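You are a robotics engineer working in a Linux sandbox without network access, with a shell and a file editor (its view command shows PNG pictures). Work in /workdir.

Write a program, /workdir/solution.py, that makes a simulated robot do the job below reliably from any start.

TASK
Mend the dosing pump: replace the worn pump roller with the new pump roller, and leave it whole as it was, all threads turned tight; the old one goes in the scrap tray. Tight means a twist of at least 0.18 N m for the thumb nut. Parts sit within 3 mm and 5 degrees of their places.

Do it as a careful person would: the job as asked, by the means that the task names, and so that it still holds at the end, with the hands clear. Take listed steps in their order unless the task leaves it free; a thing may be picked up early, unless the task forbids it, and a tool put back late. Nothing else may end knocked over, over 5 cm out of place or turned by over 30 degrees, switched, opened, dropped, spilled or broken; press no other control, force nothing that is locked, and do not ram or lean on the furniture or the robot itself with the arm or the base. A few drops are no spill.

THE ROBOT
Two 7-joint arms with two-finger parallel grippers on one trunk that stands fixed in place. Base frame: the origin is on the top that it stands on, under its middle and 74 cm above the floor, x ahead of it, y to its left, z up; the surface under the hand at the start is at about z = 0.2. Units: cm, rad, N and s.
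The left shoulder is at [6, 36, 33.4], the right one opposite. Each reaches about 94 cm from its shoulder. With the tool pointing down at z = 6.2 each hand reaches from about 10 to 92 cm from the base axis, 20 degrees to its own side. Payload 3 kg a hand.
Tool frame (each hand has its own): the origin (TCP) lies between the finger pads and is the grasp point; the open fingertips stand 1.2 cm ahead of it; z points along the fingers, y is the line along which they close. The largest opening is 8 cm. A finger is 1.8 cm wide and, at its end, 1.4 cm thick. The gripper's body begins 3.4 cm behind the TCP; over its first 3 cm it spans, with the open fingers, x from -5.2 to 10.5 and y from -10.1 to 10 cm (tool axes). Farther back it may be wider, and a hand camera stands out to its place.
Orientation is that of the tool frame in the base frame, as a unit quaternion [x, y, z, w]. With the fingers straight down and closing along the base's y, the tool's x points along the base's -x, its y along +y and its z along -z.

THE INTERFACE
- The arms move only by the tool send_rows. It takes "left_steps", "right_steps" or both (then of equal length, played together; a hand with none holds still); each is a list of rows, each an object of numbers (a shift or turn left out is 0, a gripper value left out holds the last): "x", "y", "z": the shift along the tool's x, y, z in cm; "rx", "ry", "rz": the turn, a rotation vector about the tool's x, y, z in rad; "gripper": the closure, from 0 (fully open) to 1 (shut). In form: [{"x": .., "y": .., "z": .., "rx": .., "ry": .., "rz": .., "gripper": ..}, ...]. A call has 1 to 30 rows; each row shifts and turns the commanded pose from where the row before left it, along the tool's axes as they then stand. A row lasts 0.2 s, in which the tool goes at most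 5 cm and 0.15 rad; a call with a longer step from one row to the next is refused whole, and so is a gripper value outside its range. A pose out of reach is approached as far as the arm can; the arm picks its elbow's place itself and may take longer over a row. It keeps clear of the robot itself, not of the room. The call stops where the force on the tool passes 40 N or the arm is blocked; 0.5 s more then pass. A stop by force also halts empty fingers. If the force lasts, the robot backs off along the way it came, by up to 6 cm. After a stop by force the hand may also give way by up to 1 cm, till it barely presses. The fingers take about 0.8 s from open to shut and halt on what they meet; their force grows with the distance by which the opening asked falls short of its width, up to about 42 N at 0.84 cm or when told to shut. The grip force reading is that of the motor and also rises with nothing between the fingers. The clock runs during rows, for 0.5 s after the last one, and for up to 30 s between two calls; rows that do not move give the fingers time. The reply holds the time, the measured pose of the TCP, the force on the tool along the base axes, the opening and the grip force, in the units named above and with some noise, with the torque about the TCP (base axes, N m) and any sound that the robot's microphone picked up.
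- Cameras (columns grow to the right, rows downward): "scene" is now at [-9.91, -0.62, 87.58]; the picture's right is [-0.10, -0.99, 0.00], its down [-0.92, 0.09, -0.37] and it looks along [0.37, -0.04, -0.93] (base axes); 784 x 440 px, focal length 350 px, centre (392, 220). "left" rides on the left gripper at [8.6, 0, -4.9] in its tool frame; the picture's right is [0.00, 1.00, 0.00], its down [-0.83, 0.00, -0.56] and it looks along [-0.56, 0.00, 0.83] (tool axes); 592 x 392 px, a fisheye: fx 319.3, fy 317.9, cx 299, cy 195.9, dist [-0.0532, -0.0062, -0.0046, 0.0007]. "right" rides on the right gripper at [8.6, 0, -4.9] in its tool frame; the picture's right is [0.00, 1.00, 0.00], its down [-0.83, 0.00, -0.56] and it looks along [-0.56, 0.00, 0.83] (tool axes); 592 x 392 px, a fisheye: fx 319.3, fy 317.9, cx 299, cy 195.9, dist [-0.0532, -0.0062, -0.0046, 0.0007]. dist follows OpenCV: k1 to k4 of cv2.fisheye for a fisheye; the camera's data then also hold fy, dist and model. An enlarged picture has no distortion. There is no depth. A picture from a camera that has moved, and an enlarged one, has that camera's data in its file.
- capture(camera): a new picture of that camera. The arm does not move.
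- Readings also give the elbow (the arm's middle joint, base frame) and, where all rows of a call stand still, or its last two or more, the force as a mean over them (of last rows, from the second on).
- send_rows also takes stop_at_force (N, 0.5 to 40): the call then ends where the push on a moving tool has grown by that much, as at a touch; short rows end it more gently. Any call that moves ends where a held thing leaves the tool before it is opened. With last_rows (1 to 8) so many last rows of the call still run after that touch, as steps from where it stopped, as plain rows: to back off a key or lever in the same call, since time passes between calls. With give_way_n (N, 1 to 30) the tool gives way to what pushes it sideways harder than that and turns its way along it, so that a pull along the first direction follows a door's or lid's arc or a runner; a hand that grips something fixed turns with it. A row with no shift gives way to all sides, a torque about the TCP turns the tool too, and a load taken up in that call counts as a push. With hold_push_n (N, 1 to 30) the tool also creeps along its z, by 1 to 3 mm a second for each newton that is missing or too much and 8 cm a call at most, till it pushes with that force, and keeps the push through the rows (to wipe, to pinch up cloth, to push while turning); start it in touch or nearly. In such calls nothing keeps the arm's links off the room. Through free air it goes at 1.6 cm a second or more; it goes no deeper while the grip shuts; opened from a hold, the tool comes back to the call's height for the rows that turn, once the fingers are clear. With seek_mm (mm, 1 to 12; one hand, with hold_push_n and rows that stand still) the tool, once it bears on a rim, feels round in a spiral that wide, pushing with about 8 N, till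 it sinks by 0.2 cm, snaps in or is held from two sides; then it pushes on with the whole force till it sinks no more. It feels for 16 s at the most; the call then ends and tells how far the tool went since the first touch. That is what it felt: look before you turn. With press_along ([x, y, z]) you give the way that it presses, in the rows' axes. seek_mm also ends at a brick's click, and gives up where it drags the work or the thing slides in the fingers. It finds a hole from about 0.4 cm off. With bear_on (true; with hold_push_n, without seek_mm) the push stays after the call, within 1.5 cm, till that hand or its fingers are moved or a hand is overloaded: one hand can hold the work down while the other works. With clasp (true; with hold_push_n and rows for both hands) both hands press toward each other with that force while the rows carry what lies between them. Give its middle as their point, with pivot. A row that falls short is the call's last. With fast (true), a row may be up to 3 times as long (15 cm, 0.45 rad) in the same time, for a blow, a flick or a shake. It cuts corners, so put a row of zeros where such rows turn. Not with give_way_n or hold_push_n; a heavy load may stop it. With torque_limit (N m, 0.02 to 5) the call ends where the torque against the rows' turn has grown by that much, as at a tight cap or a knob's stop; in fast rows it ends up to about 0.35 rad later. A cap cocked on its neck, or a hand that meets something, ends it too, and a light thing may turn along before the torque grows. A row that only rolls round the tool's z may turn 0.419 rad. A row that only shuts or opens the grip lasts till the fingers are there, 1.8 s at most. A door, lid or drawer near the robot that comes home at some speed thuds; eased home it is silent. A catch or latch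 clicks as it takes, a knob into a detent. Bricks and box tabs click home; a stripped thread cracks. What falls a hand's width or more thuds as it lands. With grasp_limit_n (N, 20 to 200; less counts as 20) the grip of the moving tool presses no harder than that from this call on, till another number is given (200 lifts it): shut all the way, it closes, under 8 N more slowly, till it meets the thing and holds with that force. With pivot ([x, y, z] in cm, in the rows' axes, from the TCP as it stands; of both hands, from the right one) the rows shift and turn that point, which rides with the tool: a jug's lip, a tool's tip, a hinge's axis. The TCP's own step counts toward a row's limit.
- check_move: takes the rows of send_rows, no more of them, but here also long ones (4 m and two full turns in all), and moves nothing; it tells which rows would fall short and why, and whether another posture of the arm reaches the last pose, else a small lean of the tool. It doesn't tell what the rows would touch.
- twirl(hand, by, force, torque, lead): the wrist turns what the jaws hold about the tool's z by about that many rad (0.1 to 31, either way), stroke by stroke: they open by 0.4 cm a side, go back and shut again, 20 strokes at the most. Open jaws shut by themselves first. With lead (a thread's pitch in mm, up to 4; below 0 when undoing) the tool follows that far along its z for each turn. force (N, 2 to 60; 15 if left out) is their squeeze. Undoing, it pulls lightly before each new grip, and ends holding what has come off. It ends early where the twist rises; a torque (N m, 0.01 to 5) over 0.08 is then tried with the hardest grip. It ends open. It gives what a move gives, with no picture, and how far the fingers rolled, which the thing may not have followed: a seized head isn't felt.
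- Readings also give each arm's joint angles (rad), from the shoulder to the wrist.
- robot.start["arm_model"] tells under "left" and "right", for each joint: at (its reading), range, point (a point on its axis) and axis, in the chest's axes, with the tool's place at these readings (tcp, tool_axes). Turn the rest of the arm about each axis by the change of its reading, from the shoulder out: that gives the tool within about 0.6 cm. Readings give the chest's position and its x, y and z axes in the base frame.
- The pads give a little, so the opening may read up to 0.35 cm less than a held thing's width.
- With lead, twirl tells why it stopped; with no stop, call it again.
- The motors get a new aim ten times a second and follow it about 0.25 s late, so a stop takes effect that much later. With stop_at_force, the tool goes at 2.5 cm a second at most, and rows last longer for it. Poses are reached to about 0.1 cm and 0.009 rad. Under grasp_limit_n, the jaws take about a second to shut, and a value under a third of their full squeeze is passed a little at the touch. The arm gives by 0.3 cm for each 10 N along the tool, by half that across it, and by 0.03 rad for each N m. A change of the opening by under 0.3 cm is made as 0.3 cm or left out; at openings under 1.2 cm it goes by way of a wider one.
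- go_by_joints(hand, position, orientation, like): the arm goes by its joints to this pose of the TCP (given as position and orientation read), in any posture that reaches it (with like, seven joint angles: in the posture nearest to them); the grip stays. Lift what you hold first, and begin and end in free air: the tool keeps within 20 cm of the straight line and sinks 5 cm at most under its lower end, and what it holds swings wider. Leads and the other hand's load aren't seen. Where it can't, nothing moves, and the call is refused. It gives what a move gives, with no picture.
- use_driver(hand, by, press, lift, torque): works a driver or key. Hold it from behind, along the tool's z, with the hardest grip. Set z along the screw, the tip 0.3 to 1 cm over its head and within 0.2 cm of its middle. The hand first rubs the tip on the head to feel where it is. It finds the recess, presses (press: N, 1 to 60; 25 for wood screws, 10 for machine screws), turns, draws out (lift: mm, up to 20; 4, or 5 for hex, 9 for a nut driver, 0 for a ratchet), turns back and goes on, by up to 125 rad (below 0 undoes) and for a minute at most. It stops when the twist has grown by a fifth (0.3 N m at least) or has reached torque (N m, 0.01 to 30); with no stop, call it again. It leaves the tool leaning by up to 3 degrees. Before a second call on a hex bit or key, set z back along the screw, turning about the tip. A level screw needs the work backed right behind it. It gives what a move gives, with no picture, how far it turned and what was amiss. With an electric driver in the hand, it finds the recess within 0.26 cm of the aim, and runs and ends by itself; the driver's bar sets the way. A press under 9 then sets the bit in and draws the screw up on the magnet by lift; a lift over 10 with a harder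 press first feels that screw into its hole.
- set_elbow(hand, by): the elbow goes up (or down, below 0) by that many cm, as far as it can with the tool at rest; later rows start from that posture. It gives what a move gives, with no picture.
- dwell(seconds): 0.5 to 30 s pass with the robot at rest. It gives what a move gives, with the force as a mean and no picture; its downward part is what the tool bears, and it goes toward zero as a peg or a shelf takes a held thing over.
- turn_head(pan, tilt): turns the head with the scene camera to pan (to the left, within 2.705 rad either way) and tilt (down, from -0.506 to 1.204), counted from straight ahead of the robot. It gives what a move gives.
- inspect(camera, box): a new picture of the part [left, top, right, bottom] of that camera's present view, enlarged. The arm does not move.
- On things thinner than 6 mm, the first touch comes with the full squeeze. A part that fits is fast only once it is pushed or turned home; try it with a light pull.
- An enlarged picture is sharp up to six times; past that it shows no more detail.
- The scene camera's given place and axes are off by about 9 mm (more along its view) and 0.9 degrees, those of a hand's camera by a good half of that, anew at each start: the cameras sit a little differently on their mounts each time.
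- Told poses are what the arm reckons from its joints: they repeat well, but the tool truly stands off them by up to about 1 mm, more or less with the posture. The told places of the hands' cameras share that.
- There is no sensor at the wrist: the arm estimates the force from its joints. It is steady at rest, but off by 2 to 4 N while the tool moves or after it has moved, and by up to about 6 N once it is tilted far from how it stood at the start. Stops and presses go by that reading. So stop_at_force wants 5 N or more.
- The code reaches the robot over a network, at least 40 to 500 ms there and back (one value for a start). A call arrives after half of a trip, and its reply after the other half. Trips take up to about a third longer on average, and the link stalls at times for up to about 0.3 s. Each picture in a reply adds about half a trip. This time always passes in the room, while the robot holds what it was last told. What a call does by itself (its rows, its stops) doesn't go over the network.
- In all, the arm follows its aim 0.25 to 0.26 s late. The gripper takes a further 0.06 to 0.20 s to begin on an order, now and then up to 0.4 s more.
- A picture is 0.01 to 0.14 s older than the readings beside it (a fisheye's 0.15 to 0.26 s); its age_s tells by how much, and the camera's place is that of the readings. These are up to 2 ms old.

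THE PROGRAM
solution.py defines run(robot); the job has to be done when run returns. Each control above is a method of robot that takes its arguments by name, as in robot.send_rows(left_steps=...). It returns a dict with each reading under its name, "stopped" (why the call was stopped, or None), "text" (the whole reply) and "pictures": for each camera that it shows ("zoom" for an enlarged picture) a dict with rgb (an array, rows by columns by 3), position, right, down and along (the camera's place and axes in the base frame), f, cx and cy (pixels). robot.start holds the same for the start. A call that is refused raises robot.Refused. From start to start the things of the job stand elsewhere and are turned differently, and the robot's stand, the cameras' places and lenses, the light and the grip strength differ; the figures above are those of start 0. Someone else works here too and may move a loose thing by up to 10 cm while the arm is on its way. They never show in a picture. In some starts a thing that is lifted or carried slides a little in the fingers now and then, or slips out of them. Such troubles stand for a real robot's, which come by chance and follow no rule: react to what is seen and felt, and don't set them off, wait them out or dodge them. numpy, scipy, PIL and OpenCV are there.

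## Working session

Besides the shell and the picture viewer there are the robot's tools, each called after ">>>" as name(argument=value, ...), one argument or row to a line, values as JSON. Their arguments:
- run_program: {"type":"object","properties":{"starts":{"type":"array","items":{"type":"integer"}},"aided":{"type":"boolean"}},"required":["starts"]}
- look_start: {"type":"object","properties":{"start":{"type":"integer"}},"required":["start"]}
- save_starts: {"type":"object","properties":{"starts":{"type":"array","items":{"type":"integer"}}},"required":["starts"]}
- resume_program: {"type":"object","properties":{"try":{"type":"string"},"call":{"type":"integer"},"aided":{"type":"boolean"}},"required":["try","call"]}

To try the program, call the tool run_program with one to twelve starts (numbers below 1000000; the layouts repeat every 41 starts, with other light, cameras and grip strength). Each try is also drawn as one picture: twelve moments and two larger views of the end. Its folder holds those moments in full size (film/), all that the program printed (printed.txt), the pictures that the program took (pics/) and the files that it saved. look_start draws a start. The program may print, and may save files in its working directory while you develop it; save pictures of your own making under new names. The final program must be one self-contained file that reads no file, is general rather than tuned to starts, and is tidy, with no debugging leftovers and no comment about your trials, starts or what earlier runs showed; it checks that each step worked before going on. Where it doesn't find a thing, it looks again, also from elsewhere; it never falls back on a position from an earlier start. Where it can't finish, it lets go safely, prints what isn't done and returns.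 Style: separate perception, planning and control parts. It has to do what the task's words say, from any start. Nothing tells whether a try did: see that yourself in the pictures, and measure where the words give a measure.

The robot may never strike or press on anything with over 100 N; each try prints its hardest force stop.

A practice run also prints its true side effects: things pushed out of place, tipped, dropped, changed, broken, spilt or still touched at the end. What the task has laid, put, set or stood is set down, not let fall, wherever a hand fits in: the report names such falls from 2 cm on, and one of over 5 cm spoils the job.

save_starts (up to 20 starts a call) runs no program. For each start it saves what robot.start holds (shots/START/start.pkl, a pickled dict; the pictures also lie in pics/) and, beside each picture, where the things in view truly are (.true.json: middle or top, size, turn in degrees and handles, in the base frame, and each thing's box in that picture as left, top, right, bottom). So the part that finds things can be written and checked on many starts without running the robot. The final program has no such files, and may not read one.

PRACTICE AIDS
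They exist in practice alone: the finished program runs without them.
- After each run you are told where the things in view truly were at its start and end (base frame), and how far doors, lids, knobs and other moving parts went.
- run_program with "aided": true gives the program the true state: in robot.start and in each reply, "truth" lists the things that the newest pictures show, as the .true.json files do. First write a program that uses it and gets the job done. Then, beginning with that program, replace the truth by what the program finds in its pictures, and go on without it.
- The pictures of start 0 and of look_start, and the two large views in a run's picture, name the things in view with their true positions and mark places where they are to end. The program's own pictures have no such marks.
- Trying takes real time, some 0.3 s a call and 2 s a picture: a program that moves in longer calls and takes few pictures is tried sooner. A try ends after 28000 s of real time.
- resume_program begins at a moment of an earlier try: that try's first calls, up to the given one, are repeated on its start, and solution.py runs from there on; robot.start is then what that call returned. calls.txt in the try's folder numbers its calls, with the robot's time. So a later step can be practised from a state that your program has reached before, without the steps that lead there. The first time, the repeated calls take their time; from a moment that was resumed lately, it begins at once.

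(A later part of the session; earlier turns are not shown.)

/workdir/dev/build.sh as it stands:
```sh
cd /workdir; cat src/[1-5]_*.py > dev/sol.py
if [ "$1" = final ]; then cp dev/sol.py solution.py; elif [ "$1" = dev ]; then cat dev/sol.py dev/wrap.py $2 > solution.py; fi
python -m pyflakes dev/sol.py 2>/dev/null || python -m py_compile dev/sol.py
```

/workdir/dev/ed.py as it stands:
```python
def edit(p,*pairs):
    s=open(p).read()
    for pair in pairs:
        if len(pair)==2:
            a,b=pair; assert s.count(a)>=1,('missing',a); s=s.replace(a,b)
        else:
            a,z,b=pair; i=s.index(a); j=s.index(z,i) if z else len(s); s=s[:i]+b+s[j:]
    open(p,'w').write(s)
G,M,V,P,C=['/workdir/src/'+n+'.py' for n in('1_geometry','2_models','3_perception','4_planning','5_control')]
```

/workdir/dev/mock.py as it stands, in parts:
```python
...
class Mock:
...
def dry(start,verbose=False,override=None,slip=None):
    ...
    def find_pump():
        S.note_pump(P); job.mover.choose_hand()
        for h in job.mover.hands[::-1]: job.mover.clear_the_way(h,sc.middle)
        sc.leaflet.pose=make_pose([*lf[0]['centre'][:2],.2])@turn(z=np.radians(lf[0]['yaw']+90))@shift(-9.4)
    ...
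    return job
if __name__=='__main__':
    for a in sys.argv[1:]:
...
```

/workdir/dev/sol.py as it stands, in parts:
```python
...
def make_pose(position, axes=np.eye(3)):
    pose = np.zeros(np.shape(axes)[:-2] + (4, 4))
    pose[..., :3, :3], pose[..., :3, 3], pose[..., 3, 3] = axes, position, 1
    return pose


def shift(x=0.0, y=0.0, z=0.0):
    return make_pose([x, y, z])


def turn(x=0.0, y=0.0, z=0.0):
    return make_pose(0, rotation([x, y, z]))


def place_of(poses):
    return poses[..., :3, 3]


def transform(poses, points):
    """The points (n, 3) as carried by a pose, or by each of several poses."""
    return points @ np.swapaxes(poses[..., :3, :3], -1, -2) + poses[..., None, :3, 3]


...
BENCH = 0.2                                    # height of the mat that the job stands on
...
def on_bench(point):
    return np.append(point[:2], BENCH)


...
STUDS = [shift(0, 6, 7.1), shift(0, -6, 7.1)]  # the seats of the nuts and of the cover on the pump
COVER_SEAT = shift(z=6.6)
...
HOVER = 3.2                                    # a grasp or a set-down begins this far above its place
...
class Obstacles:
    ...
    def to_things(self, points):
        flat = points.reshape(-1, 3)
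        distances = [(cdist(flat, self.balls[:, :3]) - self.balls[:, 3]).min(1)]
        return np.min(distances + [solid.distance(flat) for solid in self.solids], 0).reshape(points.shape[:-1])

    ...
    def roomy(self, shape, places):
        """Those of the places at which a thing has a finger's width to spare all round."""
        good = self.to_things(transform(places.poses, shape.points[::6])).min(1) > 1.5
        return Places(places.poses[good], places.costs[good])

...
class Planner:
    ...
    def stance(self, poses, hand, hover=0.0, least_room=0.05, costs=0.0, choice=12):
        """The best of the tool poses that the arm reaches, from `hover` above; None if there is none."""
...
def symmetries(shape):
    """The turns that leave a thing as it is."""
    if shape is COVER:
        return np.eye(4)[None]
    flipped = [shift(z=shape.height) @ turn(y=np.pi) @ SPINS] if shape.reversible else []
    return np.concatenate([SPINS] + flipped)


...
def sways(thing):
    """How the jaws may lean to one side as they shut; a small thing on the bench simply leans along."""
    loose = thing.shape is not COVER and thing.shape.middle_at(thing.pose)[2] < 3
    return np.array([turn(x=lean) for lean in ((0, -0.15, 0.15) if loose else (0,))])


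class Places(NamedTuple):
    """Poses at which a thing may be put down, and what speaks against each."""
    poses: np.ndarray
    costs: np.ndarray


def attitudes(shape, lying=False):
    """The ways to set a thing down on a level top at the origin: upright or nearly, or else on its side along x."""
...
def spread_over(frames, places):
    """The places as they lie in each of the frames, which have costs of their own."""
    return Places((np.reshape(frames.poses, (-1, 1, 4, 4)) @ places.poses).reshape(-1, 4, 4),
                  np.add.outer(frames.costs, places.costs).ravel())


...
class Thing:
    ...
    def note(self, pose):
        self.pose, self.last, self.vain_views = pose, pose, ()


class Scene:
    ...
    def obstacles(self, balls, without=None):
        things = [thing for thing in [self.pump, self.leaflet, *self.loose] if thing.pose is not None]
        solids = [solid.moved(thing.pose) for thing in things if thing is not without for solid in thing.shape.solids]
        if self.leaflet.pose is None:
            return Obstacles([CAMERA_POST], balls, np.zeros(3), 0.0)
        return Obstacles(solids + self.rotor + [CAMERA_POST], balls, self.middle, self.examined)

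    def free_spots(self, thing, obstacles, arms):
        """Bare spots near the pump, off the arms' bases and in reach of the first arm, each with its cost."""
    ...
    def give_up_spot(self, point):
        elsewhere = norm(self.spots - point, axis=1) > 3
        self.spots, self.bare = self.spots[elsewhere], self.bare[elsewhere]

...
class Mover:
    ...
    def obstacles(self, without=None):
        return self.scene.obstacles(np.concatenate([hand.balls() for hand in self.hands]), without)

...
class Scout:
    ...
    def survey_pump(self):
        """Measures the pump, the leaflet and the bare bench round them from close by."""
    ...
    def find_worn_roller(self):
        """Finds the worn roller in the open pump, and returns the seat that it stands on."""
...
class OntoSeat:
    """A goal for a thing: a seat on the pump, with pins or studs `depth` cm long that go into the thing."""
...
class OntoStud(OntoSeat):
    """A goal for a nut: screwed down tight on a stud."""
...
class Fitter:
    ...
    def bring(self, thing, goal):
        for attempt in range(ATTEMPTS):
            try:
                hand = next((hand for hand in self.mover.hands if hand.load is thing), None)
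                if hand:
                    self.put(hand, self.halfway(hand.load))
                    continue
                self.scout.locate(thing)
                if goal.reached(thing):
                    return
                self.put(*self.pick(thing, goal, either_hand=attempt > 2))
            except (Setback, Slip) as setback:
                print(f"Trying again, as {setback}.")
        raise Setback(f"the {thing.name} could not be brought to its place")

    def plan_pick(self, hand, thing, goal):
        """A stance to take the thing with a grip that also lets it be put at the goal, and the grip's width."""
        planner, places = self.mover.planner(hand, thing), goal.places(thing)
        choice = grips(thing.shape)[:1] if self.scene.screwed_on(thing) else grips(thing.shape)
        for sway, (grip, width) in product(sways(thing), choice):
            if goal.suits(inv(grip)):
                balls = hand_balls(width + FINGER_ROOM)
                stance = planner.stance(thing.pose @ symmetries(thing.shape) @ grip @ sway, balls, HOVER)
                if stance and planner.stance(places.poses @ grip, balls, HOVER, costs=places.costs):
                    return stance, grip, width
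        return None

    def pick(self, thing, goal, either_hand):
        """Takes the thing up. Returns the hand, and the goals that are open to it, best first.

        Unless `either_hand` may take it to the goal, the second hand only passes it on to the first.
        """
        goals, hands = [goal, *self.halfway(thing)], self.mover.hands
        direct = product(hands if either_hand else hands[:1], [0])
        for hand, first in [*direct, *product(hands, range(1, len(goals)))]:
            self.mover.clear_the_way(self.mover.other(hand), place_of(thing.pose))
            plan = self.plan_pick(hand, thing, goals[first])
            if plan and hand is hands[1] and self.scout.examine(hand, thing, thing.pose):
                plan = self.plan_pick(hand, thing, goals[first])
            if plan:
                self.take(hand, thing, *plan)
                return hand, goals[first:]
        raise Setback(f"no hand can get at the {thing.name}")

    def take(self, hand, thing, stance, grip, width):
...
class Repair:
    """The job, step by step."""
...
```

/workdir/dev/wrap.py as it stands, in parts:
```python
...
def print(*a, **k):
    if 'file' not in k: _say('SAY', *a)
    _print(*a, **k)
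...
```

View /workdir/dev/a.png

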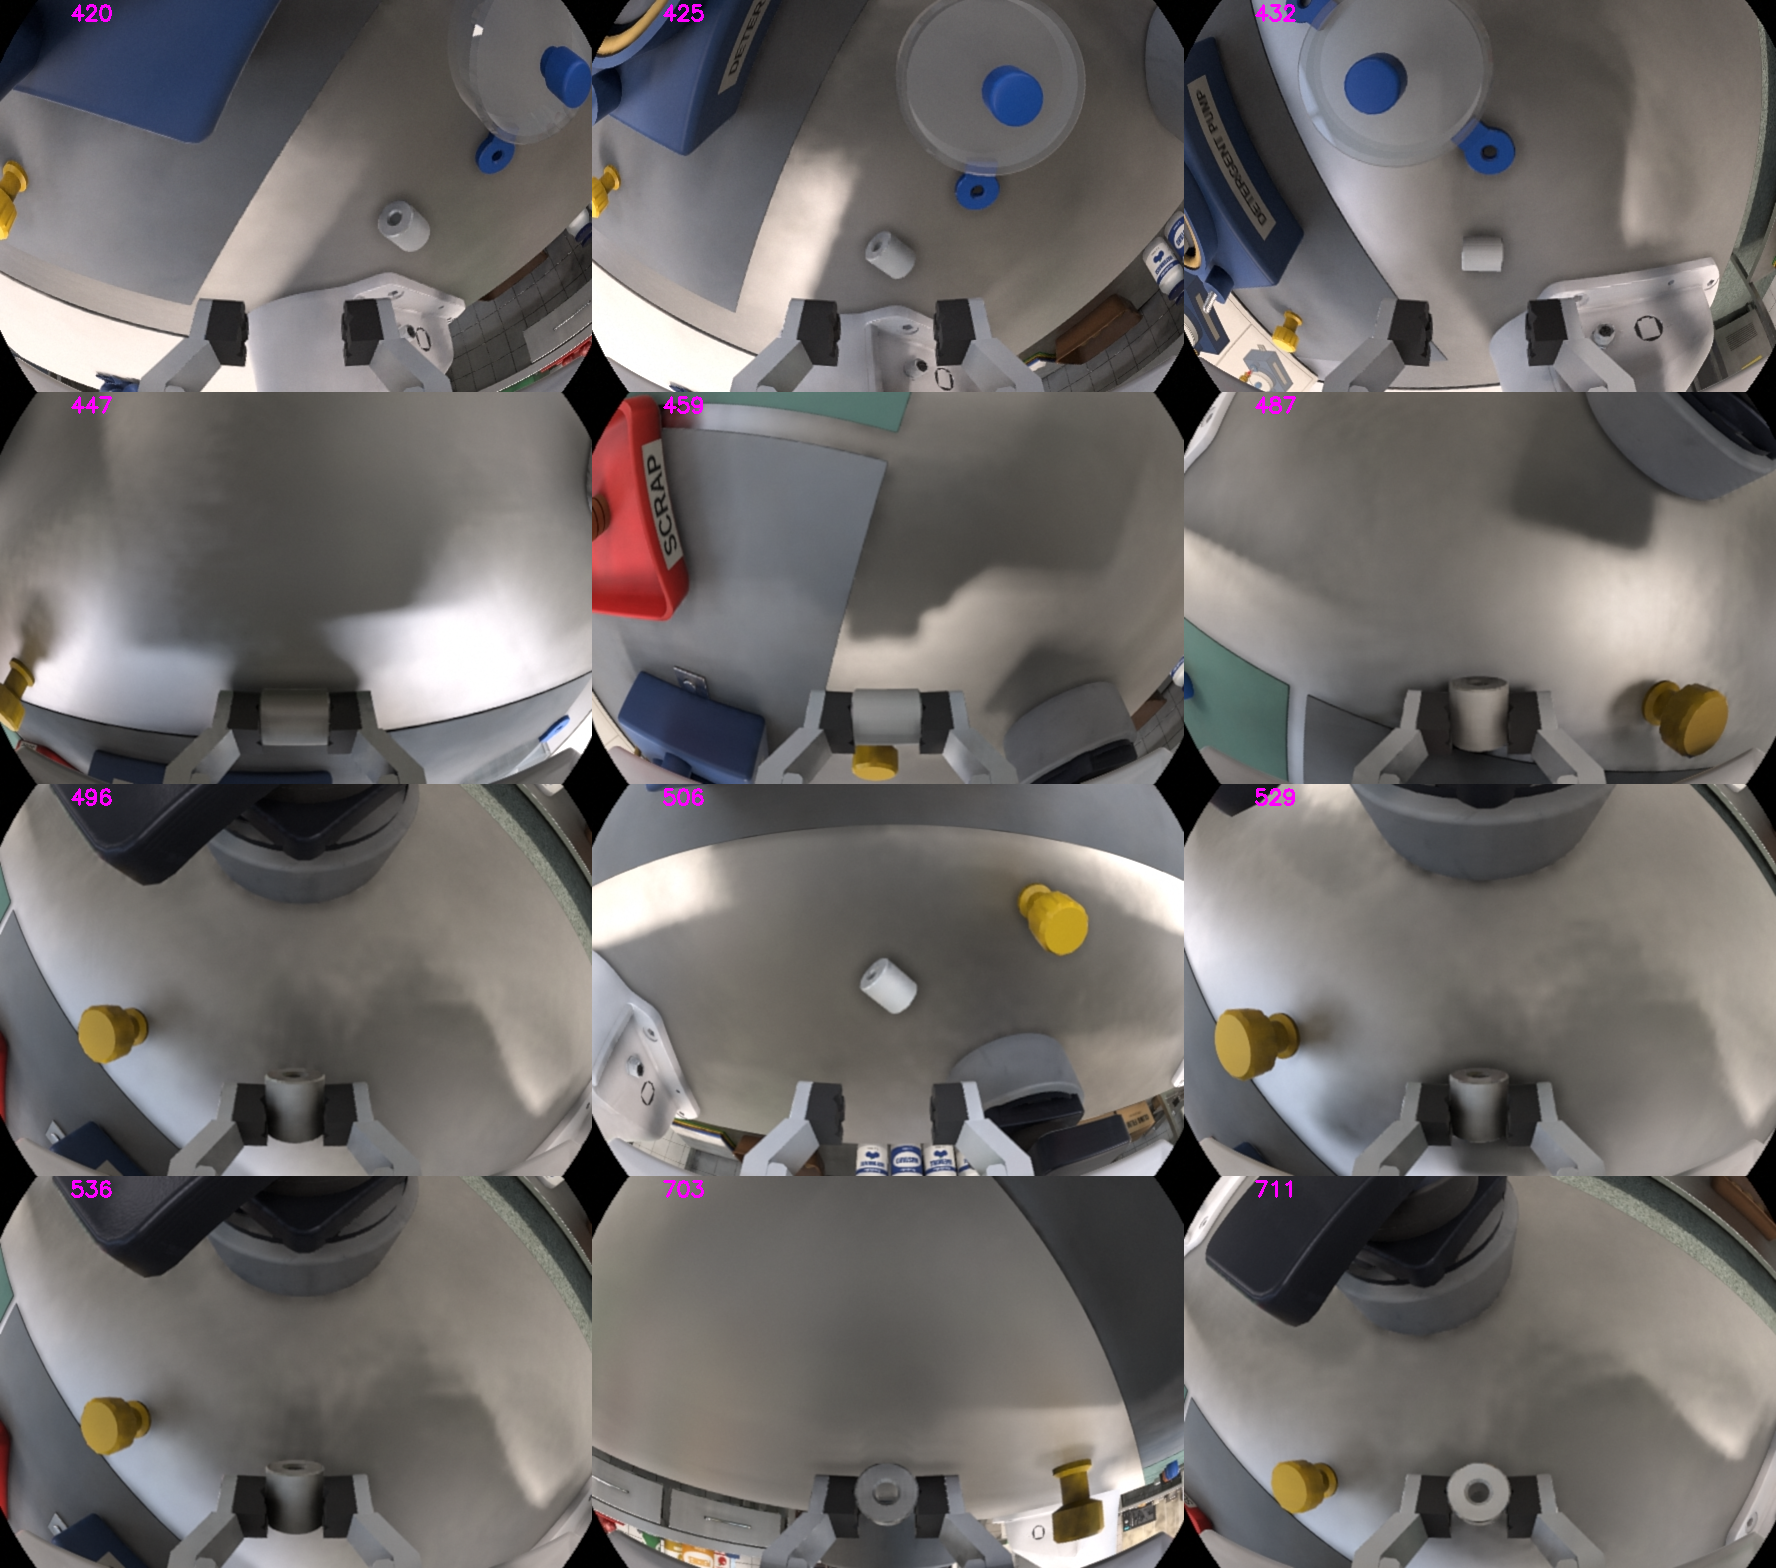

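```bash
cd /workdir && grep -l "override" dev/*.py; cat > dev/t45.py <<'EOF'
"""Dry runs of one fallen part: python dev/t45.py cases | lo hi"""
from mock import *
import mock,io,contextlib
from multiprocessing import Pool
def case(a):
    layout,what,xy,ang,dz,cover=a
    hold={}
    def override(sc,truth,P): hold.update(sc=sc,truth=truth,P=P)
    def carry(job):
        sc,truth,P=hold['sc'],hold['truth'],hold['P']; S=job.scout
        S.find_pump(); S.survey_pump(); sc.tray.pose=truth[sc.tray]; sc.new_roller.pose=truth[sc.new_roller]
        arms=[h.arm for h in job.mover.hands]
        for t in[*sc.nuts,sc.cover]:
            ob=sc.obstacles(np.concatenate([x.trunk for x in arms]),t); p,_=next(sc.free_spots(t,ob,arms))
            pl=ob.roomy(t.shape,spread_over(Places([make_pose(p)],[0]),attitudes(t.shape))); t.note(pl.poses[0] if len(pl.poses) else make_pose(p))
        if cover: sc.cover.note(shift(*cover[:2])@turn(z=np.radians(cover[2]+90))); sc.nuts[1].note(shift(14,1.5,0))
        job.pin=S.find_worn_roller(); sc.worn_roller.note(sc.tray.pose@shift(z=.35))
        t=sc.new_roller if what=='roller' else sc.nuts[0]
        if what!='roller': sc.new_roller.note(job.pin); sc.cover.note(P@COVER_SEAT)
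        p=np.array([*xy,0.]) if cover or what=='abs' else on_bench(transform(P,np.array([[*xy,0.]]))[0])
        r=transform(inv(P),p[None])[0]; p[2]=(.2 if r[0]>-8.6 and r[1]<25 else 0)+dz
        pose=make_pose(p)@turn(z=ang)@t.shape.rests[1 if what=='roller' else 2]
        ob=sc.obstacles(np.concatenate([x.trunk for x in arms]),t)
        if ob.to_things(transform(pose,t.shape.points)).min()<0: sol.print('skip'); return
        t.note(pose); sol.print('gap %.1f'%ob.to_things(transform(pose,t.shape.points)).min())
        try: job.fitter.bring(t,OntoSeat(S,job.pin,2.2) if what=='roller' else OntoStud(S,P@STUDS[0])); sol.print('OK')
        except Setback as e: sol.print('FAIL')
    sol.Repair.carry_out=carry; sol.ATTEMPTS=6
    out=io.StringIO()
    with contextlib.redirect_stdout(out): dry(layout,True,override)
    import re
    s=re.sub(r'small baseline [a-z ]+[\d.]+','',out.getvalue()).replace('Trying again, as ','').replace('!! ',' ').replace('no hand can get at the','NH')
    if 'skip' not in s: print(what,np.round(xy,1),round(ang,2),round(dz,2),s,end='',flush=True)
def rnd(i):
    g=np.random.default_rng(i); return (int(g.integers(41)),('roller','nut')[i%2],(g.uniform(-24,12),g.uniform(-24,24)),g.uniform(0,6.28),g.normal(0,.05),None)
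if __name__=='__main__':
    if sys.argv[1]=='cases': cs=[(13,'roller',(10,21.6),np.radians(-17),dz,(11,10.6,120)) for dz in(-.06,.2)]+[(17,'roller',(-16.2,-1.2),np.radians(45),dz,None) for dz in(-.03,.2)]
    elif sys.argv[1]=='ids': cs=[rnd(int(i)) for i in sys.argv[2:]]
    else: cs=[rnd(i) for i in range(int(sys.argv[1]),int(sys.argv[2]))]
    with Pool(2) as p: list(p.imap_unordered(case,cs))
EOF
time OMP_NUM_THREADS=1 python3 dev/t45.py cases
```

```text
dev/mock.py
roller [10.  21.6] -0.3 0.2 13 right cpu 15 swings 21  gap 3.6  [right slant -90 cost 8.2]  new roll>Aside[28 34] lean90  [right slant -45 cost 8.7]  new roll>Aside[32 30] lean20 gap1.40  new roll>OntoSe[24 10] OK
roller [-16.2  -1.2] 0.79 -0.03 17 right cpu 20 swings 30  gap 1.9  [right slant -90 cost 6.0]  new roll>Aside[ 19 -10] lean90  [right slant -45 cost 11.0]  new roll>Aside[16 -6] lean20 gap1.40  new roll>OntoSe[24 10] OK
roller [-16.2  -1.2] 0.79 0.2 17 right cpu 7 swings 23  gap 1.8  [right slant 65 cost 8.4]  new roll>Aside[ 20 -10] lean20 gap1.40  new roll>OntoSe[24 10] OK
roller [10.  21.6] -0.3 -0.06 13 right cpu 47 swings 33  gap 3.6 NH new roller. NH new roller. NH new roller. NH new roller. NH new roller. NH new roller. FAIL
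real	0m50.686s
user	1m27.524s
sys	0m2.722s
```

```bash
cd /workdir && python3 - <<'EOF'
import sys; sys.path.insert(0,'dev')
from ed import *
edit(C,('''        for sway, (grip, width) in product(sways(thing), choice):
''','''        lift = lift_to_mat(thing)
        for sway, (grip, width) in product(sways(thing), choice):
'''),
('planner.stance(thing.pose @ symmetries(thing.shape) @ grip @ sway, balls, HOVER)','planner.stance(lift @ thing.pose @ symmetries(thing.shape) @ grip @ sway, balls, HOVER)'),
('return stance, grip, width','return stance._replace(pose=inv(lift) @ stance.pose), grip, width'),
('''            if plan:
                self.take(''','''            if plan:
                if first:
                    self.scene.give_up_spot(place_of(thing.pose))
                self.take('''))
edit(P,('''class Places(NamedTuple):''','''def lift_to_mat(thing):
    """The shift that makes up for the bench being lower beside the mat, whose height all plans reckon with."""
    return shift(z=np.clip(BENCH - transform(thing.pose, thing.shape.points)[:, 2].min(), 0, 1.5 * BENCH))


class Places(NamedTuple):'''))
EOF
sh dev/build.sh; OMP_NUM_THREADS=1 python3 dev/t45.py cases; OMP_NUM_THREADS=1 timeout 3400 python3 dev/t45.py 0 200 > /tmp/r1.txt 2>&1; grep -c OK /tmp/r1.txt; grep -v OK /tmp/r1.txt
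```

```text
roller [10.  21.6] -0.3 0.2 13 right cpu 14 swings 21  gap 3.6  [right slant -90 cost 8.2]  new roll>Aside[28 34] lean90  [right slant -45 cost 8.7]  new roll>Aside[32 30] lean20 gap1.40  new roll>OntoSe[24 10] OK
roller [10.  21.6] -0.3 -0.06 13 right cpu 15 swings 21  gap 3.6  [right slant -90 cost 8.2]  new roll>Aside[28 34] lean90  [right slant -45 cost 8.7]  new roll>Aside[32 30] lean20 gap1.40  new roll>OntoSe[24 10] OK
roller [-16.2  -1.2] 0.79 -0.03 17 right cpu 7 swings 23  gap 1.9  [right slant 65 cost 8.4]  new roll>Aside[ 20 -10] lean20 gap1.40  new roll>OntoSe[24 10] OK
roller [-16.2  -1.2] 0.79 0.2 17 right cpu 8 swings 23  gap 1.8  [right slant 65 cost 8.4]  new roll>Aside[ 20 -10] lean20 gap1.40  new roll>OntoSe[24 10] OK
Still running in the background as job /tmp/bash_jobs.1000/2fd74c38f142 (pid 10884).
```

```bash
tail -n +5 /tmp/bash_jobs.1000/2fd74c38f142/stdout | cut -c1-260; echo; grep OK /tmp/r1.txt | awk '{n=gsub(/>/,">"); c[n]++} END{for(k in c) print k" moves: "c[k]}'; grep OK /tmp/r1.txt | grep -E "NH|no " | cut -c1-400
```

```text
99
roller [8.9 0.9] 5.26 0.04 30 right cpu 58 swings 66  gap 0.7 NH new roller. NH new roller. NH new roller. NH new roller. NH new roller. NH new roller. FAIL
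roller [ 8.4 12. ] 5.55 0.05 26 right cpu 55 swings 70  gap 0.7 NH new roller. NH new roller. NH new roller. NH new roller. NH new roller. NH new roller. FAIL
nut [ 6.3 12. ] 2.08 0.04 22 right cpu 59 swings 61  gap 1.3 NH first thumb nut. NH first thumb nut. NH first thumb nut. NH first thumb nut. NH first thumb nut. NH first thumb nut. FAIL
nut [-6.8  0.1] 4.61 -0.08 4 left cpu 71 swings 170  gap 0.6 NH first thumb nut. NH first thumb nut. NH first thumb nut. NH first thumb nut. NH first thumb nut. NH first thumb nut. FAIL
nut [11.2  0.3] 4.11 -0.08 37 right cpu 64 swings 33  gap 0.4 NH first thumb nut. NH first thumb nut. NH first thumb nut. NH first thumb nut. NH first thumb nut. NH first thumb nut. FAIL
nut [ 7.  -5.1] 1.23 -0.03 1 right cpu 64 swings 37  gap 0.5 NH first thumb nut. NH first thumb nut. NH first thumb nut. NH first thumb nut. NH first thumb nut. NH first thumb nut. FAIL
nut [-12.7   4.5] 3.38 0.04 28 left cpu 16 swings 26  gap 1.0 the first thumb nut is not to be found. the first thumb nut is not to be found. the first thumb nut is not to be found. the first thumb nut is not to be found. the first thumb nut is not to be found
nut [-11.4   0.2] 1.91 -0.04 23 left cpu 69 swings 77  gap 2.0 NH first thumb nut. NH first thumb nut. NH first thumb nut. NH first thumb nut. NH first thumb nut. NH first thumb nut. FAIL

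1 moves: 2
2 moves: 36
3 moves: 61
nut [-18.2   2.8] 2.31 -0.09 30 right cpu 34 swings 34  gap 8.0  [right slant 55 cost 8.4] the right arm finds no free way.  first th>Aside[30 33]  first th>OntoSt[26 16] OK
nut [-19.4   0.7] 1.87 0.07 32 right cpu 74 swings 39  gap 5.1  [right slant 65 cost 10.1] the right arm finds no free way.  [right slant 65 cost 11.8] the right arm finds no free way.  [right slant 65 cost 14.1] the right arm finds no free way.  [right slant 65 cost 8.4]  first th>Aside[32 33] lean9  first th>OntoSt[26 16] OK
roller [ 5.  11.8] 5.54 0.06 35 right cpu 28 swings 13  gap 2.8  [right slant -45 cost 13.0] the right arm finds no free way.  [right slant -90 cost 8.1]  new roll>Aside[27 28] lean90  [right slant 65 cost 5.7]  new roll>Aside[32 32] lean20 gap1.40  new roll>OntoSe[29 10] OK
```

```bash
cd /workdir && sh dev/build.sh final && cp solution.py dev/final_023.py && md5sum solution.py && awk 'length>120' solution.py
```

```text
11dd8a139d0254ea228f8c2c6a195282  solution.py
```

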